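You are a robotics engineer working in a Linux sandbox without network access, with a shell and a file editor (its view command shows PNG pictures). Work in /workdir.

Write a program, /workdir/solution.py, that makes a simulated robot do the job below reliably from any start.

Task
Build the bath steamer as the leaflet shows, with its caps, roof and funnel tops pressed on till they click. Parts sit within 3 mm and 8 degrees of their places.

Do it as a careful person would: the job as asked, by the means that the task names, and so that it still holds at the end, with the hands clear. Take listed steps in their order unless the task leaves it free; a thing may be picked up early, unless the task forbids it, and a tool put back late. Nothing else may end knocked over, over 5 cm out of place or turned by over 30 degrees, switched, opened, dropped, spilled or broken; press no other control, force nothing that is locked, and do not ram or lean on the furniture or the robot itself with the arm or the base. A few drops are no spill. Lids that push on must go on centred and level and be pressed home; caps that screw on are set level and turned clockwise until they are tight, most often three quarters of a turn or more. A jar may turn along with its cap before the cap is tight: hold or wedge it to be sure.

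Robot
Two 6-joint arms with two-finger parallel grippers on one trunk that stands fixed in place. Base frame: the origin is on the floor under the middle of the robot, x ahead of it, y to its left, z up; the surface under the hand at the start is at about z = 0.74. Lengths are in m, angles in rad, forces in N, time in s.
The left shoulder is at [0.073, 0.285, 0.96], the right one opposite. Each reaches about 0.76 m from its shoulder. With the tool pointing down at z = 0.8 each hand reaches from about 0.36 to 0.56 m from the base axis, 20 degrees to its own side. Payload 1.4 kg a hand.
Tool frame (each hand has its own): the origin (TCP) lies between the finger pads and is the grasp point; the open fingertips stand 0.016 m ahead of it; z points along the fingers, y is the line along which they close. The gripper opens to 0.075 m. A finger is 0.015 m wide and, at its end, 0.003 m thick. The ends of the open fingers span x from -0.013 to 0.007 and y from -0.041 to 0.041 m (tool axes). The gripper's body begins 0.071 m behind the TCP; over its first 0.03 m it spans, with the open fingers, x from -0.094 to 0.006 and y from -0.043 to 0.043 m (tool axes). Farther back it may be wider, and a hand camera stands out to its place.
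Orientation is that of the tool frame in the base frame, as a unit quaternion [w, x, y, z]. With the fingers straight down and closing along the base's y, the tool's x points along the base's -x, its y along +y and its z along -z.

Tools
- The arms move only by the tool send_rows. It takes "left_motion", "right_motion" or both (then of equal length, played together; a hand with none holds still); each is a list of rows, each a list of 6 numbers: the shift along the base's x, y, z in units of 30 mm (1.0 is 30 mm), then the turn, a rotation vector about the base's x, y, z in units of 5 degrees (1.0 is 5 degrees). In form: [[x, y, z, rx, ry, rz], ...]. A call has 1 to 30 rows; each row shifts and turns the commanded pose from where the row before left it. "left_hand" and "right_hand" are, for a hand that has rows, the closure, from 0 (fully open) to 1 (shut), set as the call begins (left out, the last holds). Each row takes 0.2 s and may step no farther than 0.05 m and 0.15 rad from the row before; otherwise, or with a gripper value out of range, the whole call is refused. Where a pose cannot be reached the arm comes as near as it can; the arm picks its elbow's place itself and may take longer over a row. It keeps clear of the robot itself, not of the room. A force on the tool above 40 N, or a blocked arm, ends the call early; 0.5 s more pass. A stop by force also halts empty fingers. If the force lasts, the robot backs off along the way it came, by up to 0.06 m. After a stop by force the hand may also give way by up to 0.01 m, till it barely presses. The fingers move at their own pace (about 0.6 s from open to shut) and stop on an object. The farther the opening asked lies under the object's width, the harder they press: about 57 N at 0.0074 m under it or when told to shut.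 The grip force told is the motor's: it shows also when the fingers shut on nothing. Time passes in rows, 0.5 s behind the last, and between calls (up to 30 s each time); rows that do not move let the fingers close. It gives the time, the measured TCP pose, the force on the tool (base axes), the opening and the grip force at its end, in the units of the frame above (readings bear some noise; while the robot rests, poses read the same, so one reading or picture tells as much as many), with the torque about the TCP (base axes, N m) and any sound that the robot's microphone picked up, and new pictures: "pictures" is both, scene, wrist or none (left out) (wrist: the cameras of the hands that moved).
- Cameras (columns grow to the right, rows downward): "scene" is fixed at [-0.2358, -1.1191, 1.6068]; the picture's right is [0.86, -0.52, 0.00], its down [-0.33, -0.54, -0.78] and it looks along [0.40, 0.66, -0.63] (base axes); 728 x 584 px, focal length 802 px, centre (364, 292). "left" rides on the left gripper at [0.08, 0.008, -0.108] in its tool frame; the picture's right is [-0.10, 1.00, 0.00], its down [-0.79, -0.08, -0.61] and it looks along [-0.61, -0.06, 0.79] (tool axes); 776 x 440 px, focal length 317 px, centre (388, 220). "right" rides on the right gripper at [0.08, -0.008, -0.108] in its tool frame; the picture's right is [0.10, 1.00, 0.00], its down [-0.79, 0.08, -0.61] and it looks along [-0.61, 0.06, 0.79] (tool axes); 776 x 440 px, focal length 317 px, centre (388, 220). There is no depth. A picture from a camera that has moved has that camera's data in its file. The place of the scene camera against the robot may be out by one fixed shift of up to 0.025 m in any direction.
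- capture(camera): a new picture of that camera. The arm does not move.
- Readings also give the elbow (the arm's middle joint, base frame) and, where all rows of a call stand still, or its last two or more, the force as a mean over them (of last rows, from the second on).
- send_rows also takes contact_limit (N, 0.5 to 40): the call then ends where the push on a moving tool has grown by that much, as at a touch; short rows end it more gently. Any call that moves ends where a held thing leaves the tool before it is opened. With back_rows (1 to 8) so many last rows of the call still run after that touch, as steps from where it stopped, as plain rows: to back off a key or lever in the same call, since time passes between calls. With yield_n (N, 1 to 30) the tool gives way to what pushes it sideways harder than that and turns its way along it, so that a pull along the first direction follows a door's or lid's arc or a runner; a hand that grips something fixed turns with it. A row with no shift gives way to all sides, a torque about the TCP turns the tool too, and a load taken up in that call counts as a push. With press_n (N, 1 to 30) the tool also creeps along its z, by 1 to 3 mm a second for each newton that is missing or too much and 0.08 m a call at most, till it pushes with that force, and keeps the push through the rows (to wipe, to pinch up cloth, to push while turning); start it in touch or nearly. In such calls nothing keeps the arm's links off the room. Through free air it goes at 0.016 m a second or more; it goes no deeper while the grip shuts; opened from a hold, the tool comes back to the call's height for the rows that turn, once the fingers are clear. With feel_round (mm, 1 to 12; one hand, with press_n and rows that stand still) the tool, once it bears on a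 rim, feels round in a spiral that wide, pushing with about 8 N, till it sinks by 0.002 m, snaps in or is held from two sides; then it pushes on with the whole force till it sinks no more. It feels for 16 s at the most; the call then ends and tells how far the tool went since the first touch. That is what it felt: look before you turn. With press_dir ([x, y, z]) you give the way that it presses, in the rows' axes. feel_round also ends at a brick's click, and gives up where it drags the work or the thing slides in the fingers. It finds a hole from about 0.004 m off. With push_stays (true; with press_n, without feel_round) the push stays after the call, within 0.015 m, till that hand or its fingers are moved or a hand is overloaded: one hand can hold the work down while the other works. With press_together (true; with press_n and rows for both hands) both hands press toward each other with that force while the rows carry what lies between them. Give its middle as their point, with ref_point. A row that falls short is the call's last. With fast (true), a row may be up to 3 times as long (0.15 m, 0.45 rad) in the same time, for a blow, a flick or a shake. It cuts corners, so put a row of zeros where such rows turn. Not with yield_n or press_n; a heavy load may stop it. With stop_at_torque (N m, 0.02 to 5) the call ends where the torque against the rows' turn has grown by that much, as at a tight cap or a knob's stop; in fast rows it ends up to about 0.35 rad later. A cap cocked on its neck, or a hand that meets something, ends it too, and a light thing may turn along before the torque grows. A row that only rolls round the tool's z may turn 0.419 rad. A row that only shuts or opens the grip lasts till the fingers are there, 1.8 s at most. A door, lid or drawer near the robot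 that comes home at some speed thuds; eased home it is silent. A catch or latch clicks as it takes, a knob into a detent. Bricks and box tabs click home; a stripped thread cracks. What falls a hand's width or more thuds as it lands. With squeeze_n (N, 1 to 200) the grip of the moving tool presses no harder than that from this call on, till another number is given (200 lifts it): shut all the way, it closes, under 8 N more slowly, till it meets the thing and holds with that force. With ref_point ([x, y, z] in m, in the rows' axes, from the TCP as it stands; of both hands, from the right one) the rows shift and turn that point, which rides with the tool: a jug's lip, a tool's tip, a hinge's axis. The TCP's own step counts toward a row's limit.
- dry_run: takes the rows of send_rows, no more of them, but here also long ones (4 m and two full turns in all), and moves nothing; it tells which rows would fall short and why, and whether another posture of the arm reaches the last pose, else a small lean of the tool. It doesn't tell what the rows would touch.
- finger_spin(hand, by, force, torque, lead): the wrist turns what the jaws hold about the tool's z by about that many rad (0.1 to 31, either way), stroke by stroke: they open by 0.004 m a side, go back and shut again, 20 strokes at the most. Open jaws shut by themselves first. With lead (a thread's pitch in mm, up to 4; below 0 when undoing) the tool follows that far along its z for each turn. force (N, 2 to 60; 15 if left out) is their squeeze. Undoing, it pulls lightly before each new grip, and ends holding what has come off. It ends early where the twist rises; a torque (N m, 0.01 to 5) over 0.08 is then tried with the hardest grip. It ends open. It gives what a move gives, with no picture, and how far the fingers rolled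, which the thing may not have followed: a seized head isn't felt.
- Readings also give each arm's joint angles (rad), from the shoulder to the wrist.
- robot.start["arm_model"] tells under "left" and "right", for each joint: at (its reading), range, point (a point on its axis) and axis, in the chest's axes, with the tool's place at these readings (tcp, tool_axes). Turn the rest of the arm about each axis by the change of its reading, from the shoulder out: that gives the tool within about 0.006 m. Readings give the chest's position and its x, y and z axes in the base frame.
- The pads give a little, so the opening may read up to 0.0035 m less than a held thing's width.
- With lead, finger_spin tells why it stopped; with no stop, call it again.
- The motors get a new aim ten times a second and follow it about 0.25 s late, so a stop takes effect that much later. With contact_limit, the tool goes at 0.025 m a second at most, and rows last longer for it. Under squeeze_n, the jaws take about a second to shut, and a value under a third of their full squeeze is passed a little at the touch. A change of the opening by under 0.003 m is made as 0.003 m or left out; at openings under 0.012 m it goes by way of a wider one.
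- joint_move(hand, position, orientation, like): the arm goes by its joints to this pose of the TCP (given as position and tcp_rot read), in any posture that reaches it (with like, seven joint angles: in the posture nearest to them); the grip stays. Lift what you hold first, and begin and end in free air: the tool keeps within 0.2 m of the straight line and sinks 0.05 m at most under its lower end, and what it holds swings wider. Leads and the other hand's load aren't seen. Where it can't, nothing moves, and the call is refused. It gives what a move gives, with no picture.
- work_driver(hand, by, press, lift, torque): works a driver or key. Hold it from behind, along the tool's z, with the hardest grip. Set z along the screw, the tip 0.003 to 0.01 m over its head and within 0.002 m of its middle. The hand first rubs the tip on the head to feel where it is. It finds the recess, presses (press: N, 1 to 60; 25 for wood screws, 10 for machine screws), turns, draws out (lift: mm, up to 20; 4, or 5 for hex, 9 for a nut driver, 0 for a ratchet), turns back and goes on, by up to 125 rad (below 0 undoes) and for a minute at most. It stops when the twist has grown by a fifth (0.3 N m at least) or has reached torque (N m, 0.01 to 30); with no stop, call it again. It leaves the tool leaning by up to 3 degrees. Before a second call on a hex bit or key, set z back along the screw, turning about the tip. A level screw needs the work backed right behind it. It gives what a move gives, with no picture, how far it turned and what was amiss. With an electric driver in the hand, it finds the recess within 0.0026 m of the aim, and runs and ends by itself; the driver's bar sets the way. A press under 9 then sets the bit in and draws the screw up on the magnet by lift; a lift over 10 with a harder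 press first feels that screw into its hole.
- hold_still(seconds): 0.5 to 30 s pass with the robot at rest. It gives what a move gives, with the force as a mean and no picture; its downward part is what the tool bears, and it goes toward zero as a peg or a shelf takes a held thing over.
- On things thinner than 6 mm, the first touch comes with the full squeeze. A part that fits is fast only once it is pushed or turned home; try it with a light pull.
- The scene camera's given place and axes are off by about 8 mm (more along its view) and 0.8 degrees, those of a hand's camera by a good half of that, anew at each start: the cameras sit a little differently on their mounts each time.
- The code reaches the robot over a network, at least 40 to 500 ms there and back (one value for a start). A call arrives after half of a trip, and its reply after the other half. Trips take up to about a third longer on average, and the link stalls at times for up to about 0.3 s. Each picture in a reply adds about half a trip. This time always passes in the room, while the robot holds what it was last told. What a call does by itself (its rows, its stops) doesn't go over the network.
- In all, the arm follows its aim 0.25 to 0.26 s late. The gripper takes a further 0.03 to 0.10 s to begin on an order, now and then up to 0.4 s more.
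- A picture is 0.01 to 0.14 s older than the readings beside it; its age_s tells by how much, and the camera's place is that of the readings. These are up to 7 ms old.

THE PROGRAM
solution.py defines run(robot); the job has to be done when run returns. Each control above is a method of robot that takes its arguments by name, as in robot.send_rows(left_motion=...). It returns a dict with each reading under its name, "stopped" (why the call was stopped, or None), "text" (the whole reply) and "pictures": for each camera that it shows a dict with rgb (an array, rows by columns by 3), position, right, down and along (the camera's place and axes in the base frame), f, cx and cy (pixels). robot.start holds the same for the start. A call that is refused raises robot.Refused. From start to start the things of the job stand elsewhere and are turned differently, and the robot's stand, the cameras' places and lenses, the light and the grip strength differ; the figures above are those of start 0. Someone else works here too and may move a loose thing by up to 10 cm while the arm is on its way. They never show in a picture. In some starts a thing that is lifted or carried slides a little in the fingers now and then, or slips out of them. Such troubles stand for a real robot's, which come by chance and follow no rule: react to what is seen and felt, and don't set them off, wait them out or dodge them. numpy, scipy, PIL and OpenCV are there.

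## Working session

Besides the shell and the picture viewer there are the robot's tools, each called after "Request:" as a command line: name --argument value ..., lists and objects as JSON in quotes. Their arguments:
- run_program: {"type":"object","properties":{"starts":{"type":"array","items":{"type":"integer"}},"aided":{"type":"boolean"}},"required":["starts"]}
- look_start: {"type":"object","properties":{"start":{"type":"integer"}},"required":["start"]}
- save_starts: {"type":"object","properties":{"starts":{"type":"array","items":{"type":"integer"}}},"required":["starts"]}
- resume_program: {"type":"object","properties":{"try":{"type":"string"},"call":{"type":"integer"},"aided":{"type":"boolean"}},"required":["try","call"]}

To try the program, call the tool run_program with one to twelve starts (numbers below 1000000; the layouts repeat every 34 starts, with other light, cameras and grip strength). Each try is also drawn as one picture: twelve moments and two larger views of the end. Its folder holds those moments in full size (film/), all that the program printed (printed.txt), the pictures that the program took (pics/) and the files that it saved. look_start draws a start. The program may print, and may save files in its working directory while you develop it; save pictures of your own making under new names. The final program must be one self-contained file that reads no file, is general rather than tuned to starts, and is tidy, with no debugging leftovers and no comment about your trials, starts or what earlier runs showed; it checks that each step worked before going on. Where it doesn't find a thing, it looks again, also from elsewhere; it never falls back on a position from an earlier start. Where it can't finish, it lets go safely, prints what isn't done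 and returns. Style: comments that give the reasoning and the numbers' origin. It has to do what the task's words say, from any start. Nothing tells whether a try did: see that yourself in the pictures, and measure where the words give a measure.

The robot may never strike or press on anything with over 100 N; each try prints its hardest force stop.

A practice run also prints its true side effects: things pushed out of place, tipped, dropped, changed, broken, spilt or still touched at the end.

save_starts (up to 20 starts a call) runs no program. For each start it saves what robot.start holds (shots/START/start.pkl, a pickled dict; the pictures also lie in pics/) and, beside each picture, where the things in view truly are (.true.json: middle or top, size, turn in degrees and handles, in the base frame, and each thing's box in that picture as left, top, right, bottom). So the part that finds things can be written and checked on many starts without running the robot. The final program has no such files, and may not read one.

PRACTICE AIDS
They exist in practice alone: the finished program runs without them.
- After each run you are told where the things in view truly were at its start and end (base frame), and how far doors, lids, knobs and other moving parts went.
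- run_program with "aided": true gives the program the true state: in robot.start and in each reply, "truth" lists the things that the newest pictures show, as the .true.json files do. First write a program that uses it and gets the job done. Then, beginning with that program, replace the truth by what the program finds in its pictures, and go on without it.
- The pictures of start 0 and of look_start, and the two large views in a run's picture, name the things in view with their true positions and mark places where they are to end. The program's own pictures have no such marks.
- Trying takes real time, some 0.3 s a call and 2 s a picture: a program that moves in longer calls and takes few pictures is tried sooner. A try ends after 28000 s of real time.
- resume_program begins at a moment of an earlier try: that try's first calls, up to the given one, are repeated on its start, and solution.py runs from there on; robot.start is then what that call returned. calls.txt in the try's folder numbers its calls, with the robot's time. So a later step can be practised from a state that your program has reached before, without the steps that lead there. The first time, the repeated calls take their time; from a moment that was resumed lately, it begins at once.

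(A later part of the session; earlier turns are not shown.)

```bash
cd /workdir && cat src/e_plan.py
```

```text
# ---------------------------------------------------------------- the leaflet's steps

# parent: what the part sits on; at: where, in mm; entry: how far above that it
# is just clear of its pin or socket; click: whether it is a push fit.
Seat = collections.namedtuple("Seat", "kind parent at entry click", defaults=(False,))
MIDSHIPS, UPPER_DECK, RING = sum(PINS) / 2, MAIN_DECK + 30 + 9, 16


def on_pin(kind, x, z, click=False):
    return Seat(kind, "hull", (x, 0, z), PIN_TOP - z, click)


STEPS = [
    Seat("wheel", "hull", (POST_X, 0, 40), 15.7),
    *(Seat("cap", "hull", (POST_X, y, POST_TOP - 6), 6, True) for y in (POST_Y, -POST_Y)),
    on_pin("saloon", MIDSHIPS, MAIN_DECK),
    on_pin("deck", MIDSHIPS, MAIN_DECK + 30),
    *(on_pin(colour + " ring", x, UPPER_DECK + level * RING)
      for level, colours in enumerate((("red", "blue"), ("white", "white"), ("blue", "red")))
      for colour, x in zip(colours, PINS)),
    *(on_pin("funnel top", x, UPPER_DECK + 3 * RING, True) for x in PINS),
    Seat("wheelhouse", "deck", (FORE_STUD[0], 0, 8.6), FORE_STUD[2] - 8.6),
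    Seat("roof", "wheelhouse", (0, 0, 27.7), 6.6, True),
    Seat("mast", "hull", (*SOCKETS[0], MAIN_DECK), SOCKET_TOP - MAIN_DECK),
    Seat("lifebuoy", "deck", (AFT_STUD[0], 0, 8.6), AFT_STUD[2] - 8.6),
    Seat("sailor", "hull", (*SOCKETS[1], MAIN_DECK), SOCKET_TOP - MAIN_DECK),
    Seat("captain", "hull", (*SOCKETS[2], MAIN_DECK), SOCKET_TOP - MAIN_DECK)]


# ---------------------------------------------------------------- ways to hold things

# frame: the tool's, in the part's; pressed: whether the fingertips only bear on the part.
Grip = collections.namedtuple("Grip", "frame width cost pressed", defaults=(False,))
HEEL = np.array([4.8, 0.0, 15.6]) * MM      # the fingertips' corner that is lowest when they tilt forward
TILTS = np.array([0, 8, 15, 22, 28, 34, 40, 45, 50, 54, 58, 63, -8, -16, -26, -36, -42]) * DEG
# Round parts: diameter, height of the fingertips over the foot, and how unwelcome
# that hold is. The tips stay 2 mm over the table and 3 mm over a socket's rim.
WAISTS = {"roof": [(41.8, 2, 0)], "wheelhouse": [(36, 8, 0), (36, 16, 0.5)], "lifebuoy": [(31.4, 1.5, 0)],
          "funnel top": [(28.8, 6, 0)], "cap": [(22.6, 2, 0), (22.6, 4.5, 1)],
          "mast": [(19.6, 13, 0), (19.6, 17, 0.3), (6.4, 35, 1)],
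          **{kind: [(19.4, 12, 0), (19.4, 17, 0.5), (18.8, 33, 2)] for kind in ("sailor", "captain")},
          **{colour + " ring": [(24.6, 3, 0), (24.6, 8, 1)] for colour in ("red", "blue", "white")}}


def pinch(point, heading, tilt):
    """The tool with its lowest corner at a point's height and the upright line
    through that point well within the pads, whose tips are 11 mm wide."""
    tool = hand_pose(point, heading, tilt)
    back = 5.5 * MM * np.clip(1 - tilt / (60 * DEG), 0, 1) * np.array([np.cos(heading), np.sin(heading), 0])
    return shifted(tool, UP * 11 * MM * max(-np.sin(tilt), 0) - back - tool[:3, :3] @ HEEL)


def turns(count, axis=UP):
    return np.array([pose(rotation=rot(np.multiply(axis, 2 * np.pi * k / count))) for k in range(count)])


@functools.lru_cache(None)
def grips(kind):
    if kind == "wheel":     # by its side discs with the tips 2 mm clear of the hub, or else across the paddles
        return [Grip(hand_pose((-0.7 * MM, 0, 22 * MM), 0, 0), 44.2 * MM, 0)] + [
            Grip(pinch((0, -8 * MM * np.sin(tilt), -14 * MM), np.pi / 2, tilt), 51.6 * MM, 1.5) for tilt in TILTS]
    if kind in ("saloon", "deck"):      # the saloon high up, or the pins would meet the palm
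        width, height = (52, 17) if kind == "saloon" else (57.8, 2)
        return [Grip(pinch(np.array([x, 0, height]) * MM, heading, tilt), width * MM, (x / 45) ** 2)
                for x in (0, -25, 25, -50, 50, -70, 70) for tilt in TILTS
                for heading in ((0,) if kind == "saloon" else (0, np.pi))]
    every = [Grip(pinch(UP * height * MM, heading, tilt), width * MM, cost) for width, height, cost in WAISTS[kind]
             for tilt in TILTS for heading in np.arange(0, 360 if kind == "mast" else 1, 15) * DEG]
    return [grip for grip in every if way_out(kind, grip.frame, grip.width) is not None]


def from_above(frame, height, turns, width):
    """Grips on a fallen part, that high up its axis and turned from its direction by so many degrees."""
    point, heading = apply(frame, UP * height) - UP * 4 * MM, np.arctan2(frame[1, 2], frame[0, 2])
    return [Grip(inv(frame) @ pinch(point, heading + turn * DEG, tilt), width, 0) for turn in turns for tilt in TILTS]


def holds_on(thing):
    """The grips on a loose part. A round one that has fallen over can also be taken
    as it lies, by its waist or end to end, so as to be turned."""
    kind, frame = thing.kind, thing.frame
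    if kind not in WAISTS or frame[2, 2] > 0.9:
        return grips(kind)
    (width, height, _), length = WAISTS[kind][0], cloud(kind)[:, 2].max()
    more = from_above(frame, (height + 4) * MM, (0, 180), width * MM)
    if kind != "mast":
        more += from_above(frame, length / 2, (90, -90), length)
    return grips(kind) + [grip for grip in more
                          if grip.frame[2, 2] > -0.4 or way_out(kind, grip.frame, grip.width) is not None]


def way_out(kind, tool, width):
    """The step along the slot that opened fingers need, while they rise from a grip, to get past
    the mast's pennant; None if no step will do. All is in the part's frame."""
    if kind != "mast":
        return np.zeros(3)
    aloft = cloud(kind)[cloud(kind)[:, 2] > 70 * MM]
    heights = np.arange(0, 0.09, 6 * MM)[:, None, None]
    for step in np.outer((0, -0.025, 0.025), np.cross(tool[:3, 1], UP)):
        swept = (aloft - UP * heights - step * np.minimum(heights / HOVER, 1)).reshape(-1, 3)
        if all(distance(hand_bodies(side, opening, tool), points) > min(opening / 2 - 3.5 * MM, 4 * MM)
               for side in SIDES for opening, points in ((width, aloft), (width + LOOSE, swept), (width + WIDE, swept))):
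            return step
    return None


@functools.lru_cache(None)
def likenesses(kind):
    """The turns that leave a part looking the same."""
    if kind == "wheel":
        return (turns(2)[:, None] @ turns(60, (0, 1, 0))).reshape(-1, 4, 4)
    return turns(36 if kind in ROUND else 2 if kind == "saloon" else 1)


def alike(kind, frame, near):
    """The frame, turned in the ways that don't matter for this kind to be nearest to another."""
    def spun(start, axis):
        twist = Rotation.from_matrix((inv(start) @ near)[:3, :3]).as_quat()
        return start @ pose(rotation=rot(np.eye(3)[axis] * 2 * np.arctan2(twist[axis], twist[3])))

    if kind in ROUND:
        return spun(frame, 2)
    frames = [spun(f, 1) for f in frame @ turns(2)] if kind == "wheel" else frame @ likenesses(kind)
    return min(frames, key=lambda f: norm(gap(f, near)[3:]))


@functools.lru_cache(None)
def cloud(kind):
    """Points 3 to 4 mm apart on a part's edges and upper faces."""
    solids = [solid for solid in SHAPES[kind] if not solid.hollow]
    points = [np.linspace(*ends, 4) for solid in solids for ends in solid.edges]
    for solid in solids:
        low, high = solid.corners.min(0), solid.corners.max(0)
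        top = box(*(np.arange(low[i], high[i], 4 * MM) for i in (0, 1)), [high[2]])
        points.append(top[(top @ solid.planes[:, :3].T + solid.planes[:, 3]).max(1) < 1e-5])
    points = np.concatenate(points)
    return points[np.unique((points / (2 * MM)).round(), axis=0, return_index=True)[1]]


@functools.lru_cache(None)
def hindrance(kind):
    """The points of a part that a hand must miss. It comes from above, so it can't get
    under the pennant; and the mast, which is easily pushed awry, gets 3 mm more."""
    if kind != "mast":
        return cloud(kind)
    return np.r_[cloud(kind), box(range(-36, 7, 3), (-3, 3), range(10, 101, 5)) * MM,
                 lathe([(6.2, z) for z in range(30, 101, 5)], sides=8) * MM]


def distance(bodies, points, far=0.03):
    """How near the bodies come to the points; below 0 if they overlap."""
    for solids, frame in bodies:
        local = apply(inv(frame), points)
        for solid in solids:
            near = local[np.einsum("ij,ij->i", *2 * [local - solid.centre]) < (solid.radius + max(far, 0)) ** 2]
            far = (near @ solid.planes[:, :3].T + solid.planes[:, 3]).max(1).min(initial=far)
    return far


# ---------------------------------------------------------------- planning

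def polar(side, swing, radius, twist=0.0, tilt=0.0, z=0.97):
    """A tool pose by its bearing and distance from the shoulder; angles in degrees."""
    x, y = shoulder(side)[:2] + radius * np.array([np.cos(swing * DEG), np.sin(swing * DEG)])
    return hand_pose((x, y, z), (swing + twist) * DEG, tilt * DEG)


# An idle arm waits drawn in; the left one can't swing out, as a wall is there.
PARKED = {"left": polar("left", 0, 0.15), "right": polar("right", -60, 0.19)}
Plan = collections.namedtuple("Plan", "cost side grip pick place")
NO_PLAN = Plan(np.inf, *[None] * 4)
WIDE, LOOSE = 14 * MM, 5 * MM       # how much wider than a part the fingers take it, and let it go
HOVER = 45 * MM                     # how far the hand comes straight down and goes straight up


class Room:
    """What a hand has to keep clear of; things in 'gone' are left out."""

    def __init__(self, world, gone=()):
        self.world = world
        clouds = {thing: apply(thing.frame, hindrance(thing.kind)) for thing in world.known()}
        self.points = np.concatenate([np.zeros((0, 3))] + [clouds[thing] for thing in clouds if thing not in gone])
        table = world.tabletop(clouds.values())
        # Where no table was seen, there is the wall on the left and, ahead, the
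        # leaflet, which leans back by 23 degrees and is 0.28 m high.
        x, y = CELLS[:, :2].T.reshape(2, *GRID)
        beyond = (table == 0) & (x > 0.53)
        self.heights = TABLE_Z + np.minimum(CELL * np.cumsum(beyond, 0) / np.tan(23 * DEG), 0.29) * beyond
        self.heights[y > y[table > 0].max(initial=0.42)] = 2.0
        table[cell_of(self.points)] = 0
        for thing in world.things:      # one that has gone astray may be anywhere within 10 cm
            if thing.frame is None and thing.last is not None:
                points, away = apply(thing.last, cloud(thing.kind)), np.ones(GRID, np.uint8)
                away[cell_of(points)] = 0
                near = CELL * cv2.distanceTransform(away, cv2.DIST_L2, 5) < 0.11
                self.heights[near] = self.heights[near].clip(TABLE_Z + np.ptp(points[:, 2]) + 0.04)
                table[near] = 0
        self.free = CELL * cv2.distanceTransform(table, cv2.DIST_L2, 5)     # to the nearest thing or edge

    def clearance(self, side, tool, opening, load=()):
        """How far the hand and its load are from other things; -1 if they meet the room or the robot."""
        read, places, axes = chain(side, self.world.joints(side, tool))
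        # The fifth joint's motor juts out ahead of the wrist.
        motor = apply(tool @ inv(read), places[4] + 0.07 * SIDES[side] * axes[4]) + box(*[(-0.03, 0.03)] * 3)
        bodies = hand_bodies(side, min(opening, 0.075), tool)
        corners = np.concatenate([apply(frame, s.corners) for solids, frame in bodies for s in solids] + [motor])
        floor = self.heights[cell_of(corners)] + np.where(norm(corners - tool[:3, 3], axis=1) > 0.05, 2 * MM, -3 * MM)
        # The robot keeps the hands out of a box round its shelf, going by its readings.
        x, y, z = apply(read @ inv(tool), corners).T
        idle = PARKED["left" if side == "right" else "right"] @ pose((-0.03, 0, 0))
        by_idle = (abs(apply(inv(idle), corners)[:, :2]) < (0.14, 0.08)).all(1) & (z > idle[2, 3] - 0.04)
        by_shelf = np.max([x - 0.168, abs(y) - 0.47, z - 0.862], 0).min()
        if by_shelf < 0 or ((corners[:, 2] < floor) | by_idle).any():
            return -1.0
        bodies += [(solids, tool @ place) for solids, place in load]
        near = self.points[(abs(self.points - tool[:3, 3]) < 0.2).all(1)]
        return distance(bodies, near, min(MM + 0.4 * by_shelf, 0.03))

    def strains(self, side, tools, rise):
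        """The cost of each tool pose to the arm, there and that much higher; infinite out of reach."""
        higher = tools.copy()
        higher[..., 2, 3] += rise
        room = self.world.leeway(side, np.array([tools, higher])).min(0)
        tilt = np.arctan2(-tools[..., 2, 0], -tools[..., 2, 2]) / DEG
        # The more the hand tilts, the flatter its camera looks and the less it tells of depth.
        cost = 5 * (0.3 - room).clip(0) + ((tilt - 5) / 30) ** 2
        # And if the camera is over the robot's shelf, that hides what the fingers go for.
        sight = (tools @ np.r_[0.75 * MOUNTS[side][:3, 3], 1])[..., 0]
        cost += 1.5 * ((0.195 - sight) / 0.02).clip(0, 1) * (abs(tools[..., 1, 3]) < 0.47)
        return np.where((room > 0.01) & (abs(tools[..., 2, 1]) < 0.12) & (abs(tilt) < 66), cost, np.inf)

    def spare(self, kind, frame):
        """How much bare table there would be round a part."""
        return self.free[cell_of(apply(frame, cloud(kind)[::1 + len(cloud(kind)) // 300]))].min()

    def spots(self, kind, rest):
        """Poses in which a part can be set down with room round it."""
        level = kind in ROUND and abs(rest[2, 2]) > 0.9
        places = box(np.arange(0.26, 0.62, 0.05), np.arange(-0.65, 0.36, 0.05), [0])[:, :2]
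        places = sorted(places, key=lambda p: -min(self.free[cell_of(p)], 0.1) + 0.05 * abs(p[0] - 0.4))
        frames = [upright(*place, yaw) @ rest for place in places
                  for yaw in np.arange(0, 1 if level else 180 if kind in ("saloon", "wheel") else 360, 30) * DEG]
        return [frame for frame in frames if self.spare(kind, frame) > 0.025]


def crowding(clear):
    """The cost of a hand's coming that near to other things."""
    return (max(8 * MM - clear, 0) / (4 * MM)) ** 2 if clear > 0.5 * MM else np.inf


class Stances:
    """The tool poses that hold a part in one pose, by arm, grip and likeness.
    Nearness to other things is slow to find, so it is added to a pose's cost
    only when that pose is the cheapest so far."""

    def __init__(self, room, kind, frame, holds, extra=WIDE, rise=0.0, sides=tuple(SIDES)):
        self.room, self.holds, self.extra, self.frame = room, holds, extra, frame
        self.tools = (frame @ likenesses(kind))[None] @ np.array([grip.frame for grip in holds])[:, None]
        self.costs = np.array([room.strains(side, self.tools, max(rise, HOVER)) for side in SIDES])
        self.costs += np.array([grip.cost for grip in holds])[:, None] / 2
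        self.costs[[side not in sides for side in SIDES]] = np.inf
        for side, tool in room.world.failed:
            again = (norm(self.tools[..., :3, 3] - tool[:3, 3], axis=-1) < 0.03) & (
                norm(self.tools[..., :3, :3] - tool[:3, :3], axis=(-2, -1)) < 0.4)
            self.costs[list(SIDES).index(side)] += 3 * again
        self.least, self.checked = self.costs.min(2), set()

    def best(self, key):
        return self.tools[key[1], self.costs[key].argmin()]

    def sure(self, key):
        """Whether the cheapest pose for this arm and grip has its full cost; if not, it gets it."""
        index = (*key, self.costs[key].argmin())
        if index in self.checked:
            return True
        self.checked.add(index)
        clear = self.room.clearance(list(SIDES)[key[0]], self.best(key), self.holds[key[1]].width + self.extra)
        self.costs[index] += crowding(clear)
        self.least[key] = self.costs[key].min()
        return False


def cheapest(first, middles, last=None):
    """The best way to carry a part from first to one of the middles, counting
    the way on from there to last. Without first, it only takes hold of the middle."""
    if not middles:
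        return NO_PLAN
    least = np.array([middle.least for middle in middles])
    while True:
        legs = [least + end.least for end in (first, last) if end] or [least]
        totals = sum(leg.min((1, 2)) for leg in legs)
        n = totals.argmin()
        if totals[n] == np.inf:
            return NO_PLAN
        keys = [np.unravel_index(leg[n].argmin(), leg.shape[1:]) for leg in legs]
        if (all(end.sure(key) for end, key in zip((first, last), keys) if end)
                and all(middles[n].sure(key) for key in keys)):
            side, grip = keys[0]
            return Plan(totals[n], list(SIDES)[side], middles[n].holds[grip],
                        (first or middles[n]).best(keys[0]), middles[n].best(keys[0]))
        least[n] = middles[n].least


def parent_of(world, seat):
    return world.things[KIT.index(seat.parent)]


def seat_pose(world, seat):
    return parent_of(world, seat).frame @ pose(np.array(seat.at) * MM)


def seat_stances(room, seat, holds=None):
    return Stances(room, seat.kind, seat_pose(room.world, seat), holds or grips(seat.kind), LOOSE, (seat.entry + 12) * MM)


def berth_of(seat):
    """A seat's pose in the hull's frame."""
    below = [berth_of(other) for other in STEPS if other.kind == seat.parent]
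    return (below[0] if below else np.eye(4)) @ pose(np.array(seat.at) * MM)


@functools.lru_cache(None)
def openings(seat):
    """Tool poses in the hull's frame that fill a seat past all that is built by then, and their costs."""
    berth = berth_of(seat)
    built = np.concatenate([cloud("hull")] + [apply(berth_of(other), hindrance(other.kind))
                                              for other in STEPS[:STEPS.index(seat)]])
    built = built[built[:, 2] > berth[2, 3] + 10 * MM]
    ways = [(tool, grip.cost / 2 + crowding(distance(hand_bodies("right", grip.width + LOOSE, tool), built)))
            for grip in grips(seat.kind) for tool in berth @ likenesses(seat.kind) @ grip.frame]
    return tuple(map(np.array, zip(*(way for way in ways if way[1] < 4))))


def hardship(room, hull, seat):
    """How hard a seat will be to reach with the hull in this pose."""
    tools, costs = openings(seat)
    strains = [room.strains(side, hull @ tools, max((seat.entry + 12) * MM, HOVER)) for side in SIDES]
    return (strains + costs - costs.min()).min(initial=12)


def carrying(world, thing, seat, gone=()):
    """The best next move with a loose part, and whether that puts it in its seat.
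    Otherwise it is set down where either arm gets a better hold of it, or stood up."""
    room, kind, holds = Room(world, [thing, *gone]), thing.kind, holds_on(thing)
    first, last = Stances(room, kind, thing.frame, holds), seat_stances(room, seat, holds)
    direct = cheapest(first, [last])
    if direct.cost < 3.5 or cheapest(None, [last]).cost == np.inf:
        return direct, True
    for rest in rests(kind):
        stops = [Stances(room, kind, frame, holds) for frame in room.spots(kind, rest)]
        relay = cheapest(first, stops, last)
        if relay.cost < np.inf or direct.cost < np.inf or thing.frame[2, 2] > 0.9 or not stops:
            break
        if rest[2, 2] > 0.9:       # it can't be stood up at once, so it is first laid so that it can
            last = max(stops, key=lambda stop: np.isfinite(stop.least).sum())
    return (direct, True) if direct.cost < relay.cost + 1.5 else (relay._replace(cost=relay.cost + 1.5), False)


def handles(world, thing):
    """Holds for sliding a thing over the table. The steamer is gripped by an empty socket or by its wheel and
    the deck by a stud. Otherwise the fingertips just press on a part, best with their corners in its two holes."""
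    tilts, headings = TILTS[:11], np.arange(0, 360, 15) * DEG
    if thing is world.hull:
        taken = [other.seat.at[:2] for other in world.steamer() if other.seat]
        holds = [Grip(pinch(np.array([*socket, MAIN_DECK + 2]) * MM, heading, tilt), 27.4 * MM, 1)
                 for socket in SOCKETS if socket not in taken for heading in headings for tilt in tilts]
        if STEPS[0].at[:2] in taken:
            wheel = grips("wheel")[0]
            holds += [wheel._replace(frame=pose(np.array(STEPS[0].at) * MM) @ turn @ wheel.frame)
                      for turn in likenesses("wheel")]
        return holds
    if thing.kind == "mast" and thing.frame[2, 2] < 0.9:       # even aslant, as the closing pads turn its pole
        return from_above(thing.frame, 45 * MM, (0, 25, -25, 45, -45, 180, 155, -155, 135, -135), 11 * MM)
    top = {"saloon": 29.4, "deck": 8.6}.get(thing.kind, cloud(thing.kind)[:, 2].max() / MM)
    along, apart = {"saloon": ((0, -50, 50), 47), "deck": ((0, -25, 25), 47)}.get(thing.kind, ((0,), 16))
    places = [(x, apart * MM - WIDE, True) for x in along]
    places += [(x, 2 * radius * MM, False) for x, radius, _ in (AFT_STUD, FORE_STUD) if thing.kind == "deck"]
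    return [Grip(pinch(np.array([x, 0, top + 3]) * MM, heading, tilt), width,
                 6 * pressed * (x != 0 or abs(np.cos(heading)) > 0.1), pressed)
            for x, width, pressed in places for heading in headings for tilt in tilts]


def sliding(world, thing, trouble):
    """The best way to slide a thing over free table so as to lessen trouble(room, its pose)."""
    group = world.steamer() if thing is world.hull else [thing]
    room, holds, start = Room(world, group), handles(world, thing), thing.frame
    first, moves = Stances(Room(world), "hull", start, holds), []
    for x, y, turn in box(np.arange(-0.15, 0.04, 0.03), np.arange(-0.09, 0.1, 0.03), np.arange(-28, 29, 14) * DEG):
        step = np.array([x, y, 0, 0, 0, turn])
        spare = [min(room.spare(part.kind, nudged(start, step * share) @ inv(start) @ part.frame)
                     for part in group if part.kind in (thing.kind, "wheel")) for share in np.linspace(0, 1, 9)]
        if min(spare[1 + (spare[0] < CELL):]) >= np.clip(spare[0], CELL, 2 * CELL):
            effort = 8 * np.hypot(x, y) + abs(turn) + 50 * max(0.04 - spare[-1], 0)
            moves.append((trouble(room, nudged(start, step)) + effort, nudged(start, step)))
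    best = NO_PLAN
    for cost, end in sorted(moves, key=lambda move: move[0]):
        if cost < best.cost:
            plan = cheapest(first, [Stances(room, "hull", end, holds)])
            if cost + 0.3 * plan.cost < best.cost and all(
                    room.clearance(plan.side, nudged(plan.pick, gap(plan.place, plan.pick) * share), OPEN) > 3 * MM
                    for share in (0.2, 0.4, 0.6, 0.8)):
                best = plan._replace(cost=cost + 0.3 * plan.cost)
    return best


def towing(world, seats):
    """How to slide the steamer nearer, if one of the next seats is hard to reach and that helps."""
    def trouble(room, hull):
        return sum(max(hardship(room, hull, seat) - 1.5, 0) for seat in seats if "ring" not in seat.kind)

    room, hull = Room(world), world.hull.frame
    if max(hardship(room, hull, seat) for seat in seats[:4]) < 4:
        return NO_PLAN
    plan = sliding(world, world.hull, trouble)
    log("TOW", seats[0].kind, float(trouble(room, hull)), float(plan.cost), tilts_of(plan))  #DEV
    return plan if plan.cost < trouble(room, hull) - 1 else NO_PLAN


def fetching(world, thing):
    """How to drag a part that no grip reaches to where one does."""
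    holds = holds_on(thing)
    return sliding(world, thing, lambda room, frame: Stances(room, thing.kind, frame, holds).least.min())


def freeing(world, thing):
    """How to slide the steamer away from a part that lies too close by it for a hand."""
    points = apply(thing.frame, cloud(thing.kind))

    def trouble(_, hull):
        return 150 * (0.11 - distance([(world.hull.solids, hull)], points, 0.11))

    plan = sliding(world, world.hull, trouble)
    return plan if plan.cost < trouble(None, world.hull.frame) else NO_PLAN


def clearing(world, wanted, seat):
    """A loose part that keeps the hand from the wanted one or from its seat, and how to set it aside."""
    places = np.array([wanted.frame, seat_pose(world, seat)])[:, :3, 3]
    near = [thing for thing in world.known(wanted)
            if thing not in world.steamer() and norm(thing.frame[:3, 3] - places, axis=1).min() < 0.22]
    plan, direct = carrying(world, wanted, seat, near)
    if plan.cost == np.inf:
        return None, NO_PLAN
    access = plan if direct else cheapest(None, [seat_stances(Room(world, [wanted, *near]), seat)])
    hands = hand_bodies(plan.side, plan.grip.width + WIDE, plan.pick) + hand_bodies(access.side, access.grip.width, access.place)
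    clear = {thing: distance(hands, apply(thing.frame, hindrance(thing.kind))) for thing in near}
    for thing in sorted((thing for thing in near if clear[thing] < 0.02), key=clear.get):
        room, holds = Room(world, [thing]), holds_on(thing)
        first = Stances(room, thing.kind, thing.frame, holds)
        for rest in rests(thing.kind):
            plan = cheapest(first, [Stances(room, thing.kind, frame, holds) for frame in room.spots(thing.kind, rest)
                                    if norm(frame[:3, 3] - places, axis=1).min() > 0.2])
            if plan.cost < np.inf:
                return thing, plan
    return None, NO_PLAN
```

```bash
cd /workdir && cat src/f_arm.py
```

```text
# ---------------------------------------------------------------- moving

TOUCH = 9.0      # N; a rise in force that the joints' friction alone doesn't give


class Trouble(Exception):
    """A step didn't go as meant; the job looks again and has another go."""


class Arm:
    """One arm. Poses named 'tool' are true ones; 'read' and 'command' are as the motors have them."""

    def __init__(self, robot, world, side):
        self.robot, self.world, self.side = robot, world, side
        self.mount = MOUNTS[side]
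        self.held = self.hold = None       # the thing in the fingers, and its pose in the tool's frame
        self.width = 0.0                   # the opening with which it was taken
        self.trim = np.zeros(6)            # added to the aim to make up for friction and give
        self.clicks = 0
        self.note(robot.start)
        self.aim = self.command = self.read

    def note(self, reply):
        self.reply = reply
        turn = Rotation.from_quat(np.roll(reply[self.side + "_tcp_rot"], -1))
        self.read = pose(reply[self.side + "_position"], turn.as_matrix())
        self.opening = reply[self.side + "_grip_width"]
        self.force = np.array(reply[self.side + "_force"])
        self.picture = (reply.get("pictures") or {}).get(self.side)

    @property
    def tool(self):
        return self.world.tool(self.side, self.read)[0]

    @property
    def load(self):
        return [(self.held.solids, self.hold)] if self.held else []

    def send(self, commands, opening=None, **options):
        """Play commanded poses, one a row."""
        if opening is not None:
            options[self.side + "_hand"] = float(np.clip(1 - opening / OPEN, 0, 1))
        rows = np.array([gap(b, a) for a, b in zip([self.command] + commands, commands)])
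        options[self.side + "_motion"] = (rows / np.repeat((30 * MM, 5 * DEG), 3)).tolist()
        self.note(self.robot.send_rows(**options))
        self.clicks += any(sound in str(self.reply.get("heard")) for sound in ("snap", "click"))
        # After a stop or a row that fell short, the robot's next row starts from where it got to.
        stopped, short = self.reply["stopped"], "out of reach" in self.reply["text"]
        self.command = self.read if stopped or short else commands[-1]
        self.trim *= not (stopped or short)
        self.aim = nudged(self.command, -self.trim)
        sent(self, commands, options)  #DEV
        if self.held and self.opening < 0.6 * self.width:
            self.held.last, dropped, self.held = self.tool @ self.hold, self.held, None
            raise Trouble(f"the {dropped} slipped out of the fingers")
        if stopped or norm(gap(self.command, commands[-1])[:3]) > 0.02:
            raise Trouble(f"the {self.side} arm stopped: {stopped or 'out of reach'}")

    def play(self, way, pace=0.04, pictures="none", **options):
        """Follow a list of readings in rows of at most pace (m) and 0.13 rad."""
        # A picture is older than the readings beside it, so the arm first comes to rest.
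        way = [nudged(read, self.trim) for read in way + way[-1:] * 2 * (pictures != "none")]
        while way:
            commands = [self.command]
            while way and len(commands) <= 30:
                step = gap(way[0], commands[-1])
                count = 1 + int(max(norm(step[:3]) / pace, norm(step[3:]) / 0.13))
                commands.append(way.pop(0) if count == 1 else nudged(commands[-1], step / count))
            self.send(commands[1:], pictures="none" if way else pictures, **options)

    def move(self, tool, pace=0.02, **options):
        """Go straight to a pose."""
        self.play([self.world.reading(self.side, tool)], pace, **options)

    def steer(self, tool, level=0.6, height=0.0, turn=0.0, pace=0.01):
        """Move, and trim the next command by the given shares of the miss. What counts,
        and is returned, is by how much the held thing or else the fingertips miss."""
        self.move(tool, pace)
        point = pose(self.hold[:3, 3] if self.held else HEEL)
        miss, most = gap(self.tool @ point, tool @ point), np.repeat((20 * MM, 9 * DEG), 3)
        self.trim = (self.trim - miss * (level, level, height, turn, turn, turn)).clip(-most, most)
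        return miss[:3]

    def settle(self, tool, within, way=UP):
        """Come down on a pose in three steps, trimming the aim. A joint that reverses sticks and then
        jumps, so a miss is not steered out on the spot: the hand goes up and comes down once more."""
        idle = max(self.force[2], 0)
        for slack in (1, 1.5, 2, 3.5):
            for height in (6, 3, 0):
                miss = self.steer(shifted(tool, way * height * MM), 0.6, 0.5)
                if miss[2] > 3 * MM and self.force[2] > idle + TOUCH:
                    raise Trouble(f"the {self.side} hand has come down on something")
            if norm(miss[:2]) < within * slack and abs(miss[2]) < 1.3 * MM * slack:
                return
            log("  resettle", miss * 1e3, self.force)  #DEV
            if abs(self.trim[:3]).max() > 14 * MM:
                break
            self.move(shifted(tool, way * 11 * MM), 0.01)
        raise Trouble(f"the {self.side} hand doesn't get to its aim")

    def fingers(self, opening, **options):
        self.send([self.command] * 2, opening, **options)

    def raised(self, tool, height):
        """The pose that much higher, leaned outward as far as the wrist then needs."""
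        axis = np.cross(tool[:3, 3] - shoulder(self.side), UP)
        tools = np.array([nudged(tool, np.r_[UP * height, axis / norm(axis) * lean * DEG])
                          for lean in (*range(0, 46, 2), *range(-2, -20, -2))])
        return tools[np.minimum(self.world.leeway(self.side, tools), min(height, 0.05)).argmax()]

    def route(self, goal, opening):
        """Poses that lead to the goal: straight up as far as needed, across by the joints, and straight down."""
        world, side, room, start = self.world, self.side, Room(self.world), self.tool

        def climb(tool, level):
            height = max(level - tool[2, 3], 0)
            return [tool] + [self.raised(tool, h) for h in np.linspace(0, height, 1 + int(np.ceil(height / 0.025)))[1:]]

        def across(a, b):
            ends = world.joints(side, np.array([a, b]))
            count = 3 + int(max(norm(gap(b, a)[:3]) / 0.03, np.ptp(ends, axis=0).max() / 0.11))
            return [world.tool(side, chain(side, joints)[0])[0] for joints in np.linspace(*ends, count)[1:-1]]

        def risk(way):
            """By how much a way lacks 2 cm of clearance; right over its ends less will do."""
            aside = [min(norm(gap(tool, end) * (1, 1, 0, 0.1, 0.1, 0.1)) for end in (start, goal)) for tool in way]
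            clear = np.array([room.clearance(side, tool, opening, self.load) for tool in way])
            return (np.minimum(0.02, 0.5 * np.array(aside)) - clear).clip(0).sum() + 0.1 * (clear < 0).sum()

        ways = []
        levels = np.arange(max(start[2, 3], goal[2, 3]) - 0.06, 1.02, 0.03)
        for drawn_in, level in itertools.product((False, True), [min(start[2, 3], goal[2, 3]) + 0.02, *levels]):
            up, down = climb(start, level), climb(goal, level)
            stops = [up[-1], down[-1]]
            if drawn_in:       # round the leaflet, and away from the wall while the hand turns
                joints = world.joints(side, np.array(stops))
                joints[:, 0], joints[:, 1:5] = np.minimum(joints[:, 0].mean(), 0.5), (0.15, 1.6, 1.25, np.pi / 2)
                joints[:, 0] = joints[:, 0].clip(0.35 if side == "left" else -1)
                stops[1:1] = [chain(side, q)[0] for q in joints]
            middle = [tool for a, b in itertools.pairwise(stops) for tool in across(a, b)]
            # Each corner is given twice, as the lagging arm would cut it.
            ways.append((risk(middle), up[1:] + up[1:][-1:] + middle + down[1:][-1:] + down[::-1]))
            if ways[-1][0] < 0.002:
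                break
        worst, way = min(ways, key=lambda way: way[0])
        if worst > 0.02 or drawn_in: log("poor route", CALLS[0], float(worst), len(ways))  #DEV
        return way

    def travel(self, goal, opening=None, **options):
        if self.world.leeway(self.side, goal) < -0.2:
            raise Trouble(f"the {self.side} arm doesn't reach that far")
        way = self.route(goal, max(self.opening, opening or 0))
        self.trim[:] = 0
        self.play([self.world.reading(self.side, tool) for tool in way], 0.045, opening=opening, **options)
        # Friction leaves the arm up to 3 mm and 0.6 degrees off. More means that
        # something is in the way or, without a push, that the robot has cut a command short.
        miss, slack = gap(self.read, self.command), np.repeat((3 * MM, 0.6 * DEG), 3)
        if norm(miss / slack) > 3: log("  ! off", CALLS[0], miss * K6, self.force)  #DEV
        if norm(miss[:3]) > 8 * MM and norm(self.force) > 10:
            raise Trouble(f"the {self.side} hand has met something")
        self.aim = self.command = nudged(self.command, miss - miss.clip(-slack, slack))

    def rise(self, height, aside=0.0, **options):
        """Go up from where the hand is, which also ends any push downward."""
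        start = self.world.tool(self.side, self.aim)[0]
        start[2, 3] = self.tool[2, 3]
        start = shifted(start, aside)
        self.move(self.raised(start, height) if self.world.leeway(self.side, shifted(start, UP * height)) < -0.03
                  else shifted(start, UP * height), 0.012, **options)

    def view(self):
        """The newest picture, with the held thing measured in it."""
        picture = self.picture or self.robot.capture(camera=self.side)["pictures"][self.side]
        self.picture = None
        look = Look(self.world, self.side, picture, self.mount, self.opening)
        if self.held:
            self.measure_hold(look)
        return look

    def measure_hold(self, look):
        """The pads fix a thing across the fingers, but along them it can slide and swivel."""
        part = look.tool @ self.hold      # nor do they set how a round body is turned about its axis
        axis = part[:3, 1 if self.held.kind == "wheel" else 2] * (5 * DEG if self.held.kind in ("wheel", "mast") else 0)
        spin = np.r_[np.cross(axis, apply(look.tool, HEEL) - part[:3, 3]), axis]
        body, fits = [(self.held.solids, inv(pose(HEEL)) @ self.hold)], []
        for slack, span, reaches in ((1, 0, (5, 3, 2)), (4, 24, (10, 6, 4, 3, 2))):
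            prior = belief((1.5 * slack, 0.5, 0.7 * slack), (0.5, 0.7 * slack ** 2, 0.5), look.tool[:3, :3])
            prior = inv(inv(prior) + np.outer(spin, spin))
            fits.append(look.view.fit(body, look.tool @ pose(HEEL), look.others(), prior, span, reaches))
            if fits[-1].share > 0.7:
                break
        fit = fits[-1] if fits[-1].share > fits[0].share + 0.12 and fits[-1].support > fits[0].support + 8 else fits[0]
        note(look, self.held, fit, 1)  #DEV
        log("  hold", fit.share, gap(inv(look.tool) @ fit.frame, pose(HEEL)) * K6)  #DEV
        if fit.share > FOUND:
            self.hold = inv(look.tool) @ fit.frame @ body[0][1]
            look.seen.add(self.held)
        look.load = self.load

    def find_mount(self, shots):
        """The camera sits some mm off its given place; the fingers' outline tells by how much."""
        frame, prior, span = np.eye(4), belief(4, 0.3), 30
        for picture, opening in shots:
            view = Look(self.world, self.side, picture, self.mount, opening).view
            view.frame = MOUNTS[self.side]
            fit = view.fit(hand_bodies(self.side, opening), frame, [], prior, span, (14, 10, 6, 4, 3, 2)[0 if span else 3:])
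            frame, prior, span = fit.frame, prior + fit.info, 0
        self.mount = inv(frame) @ MOUNTS[self.side]
```

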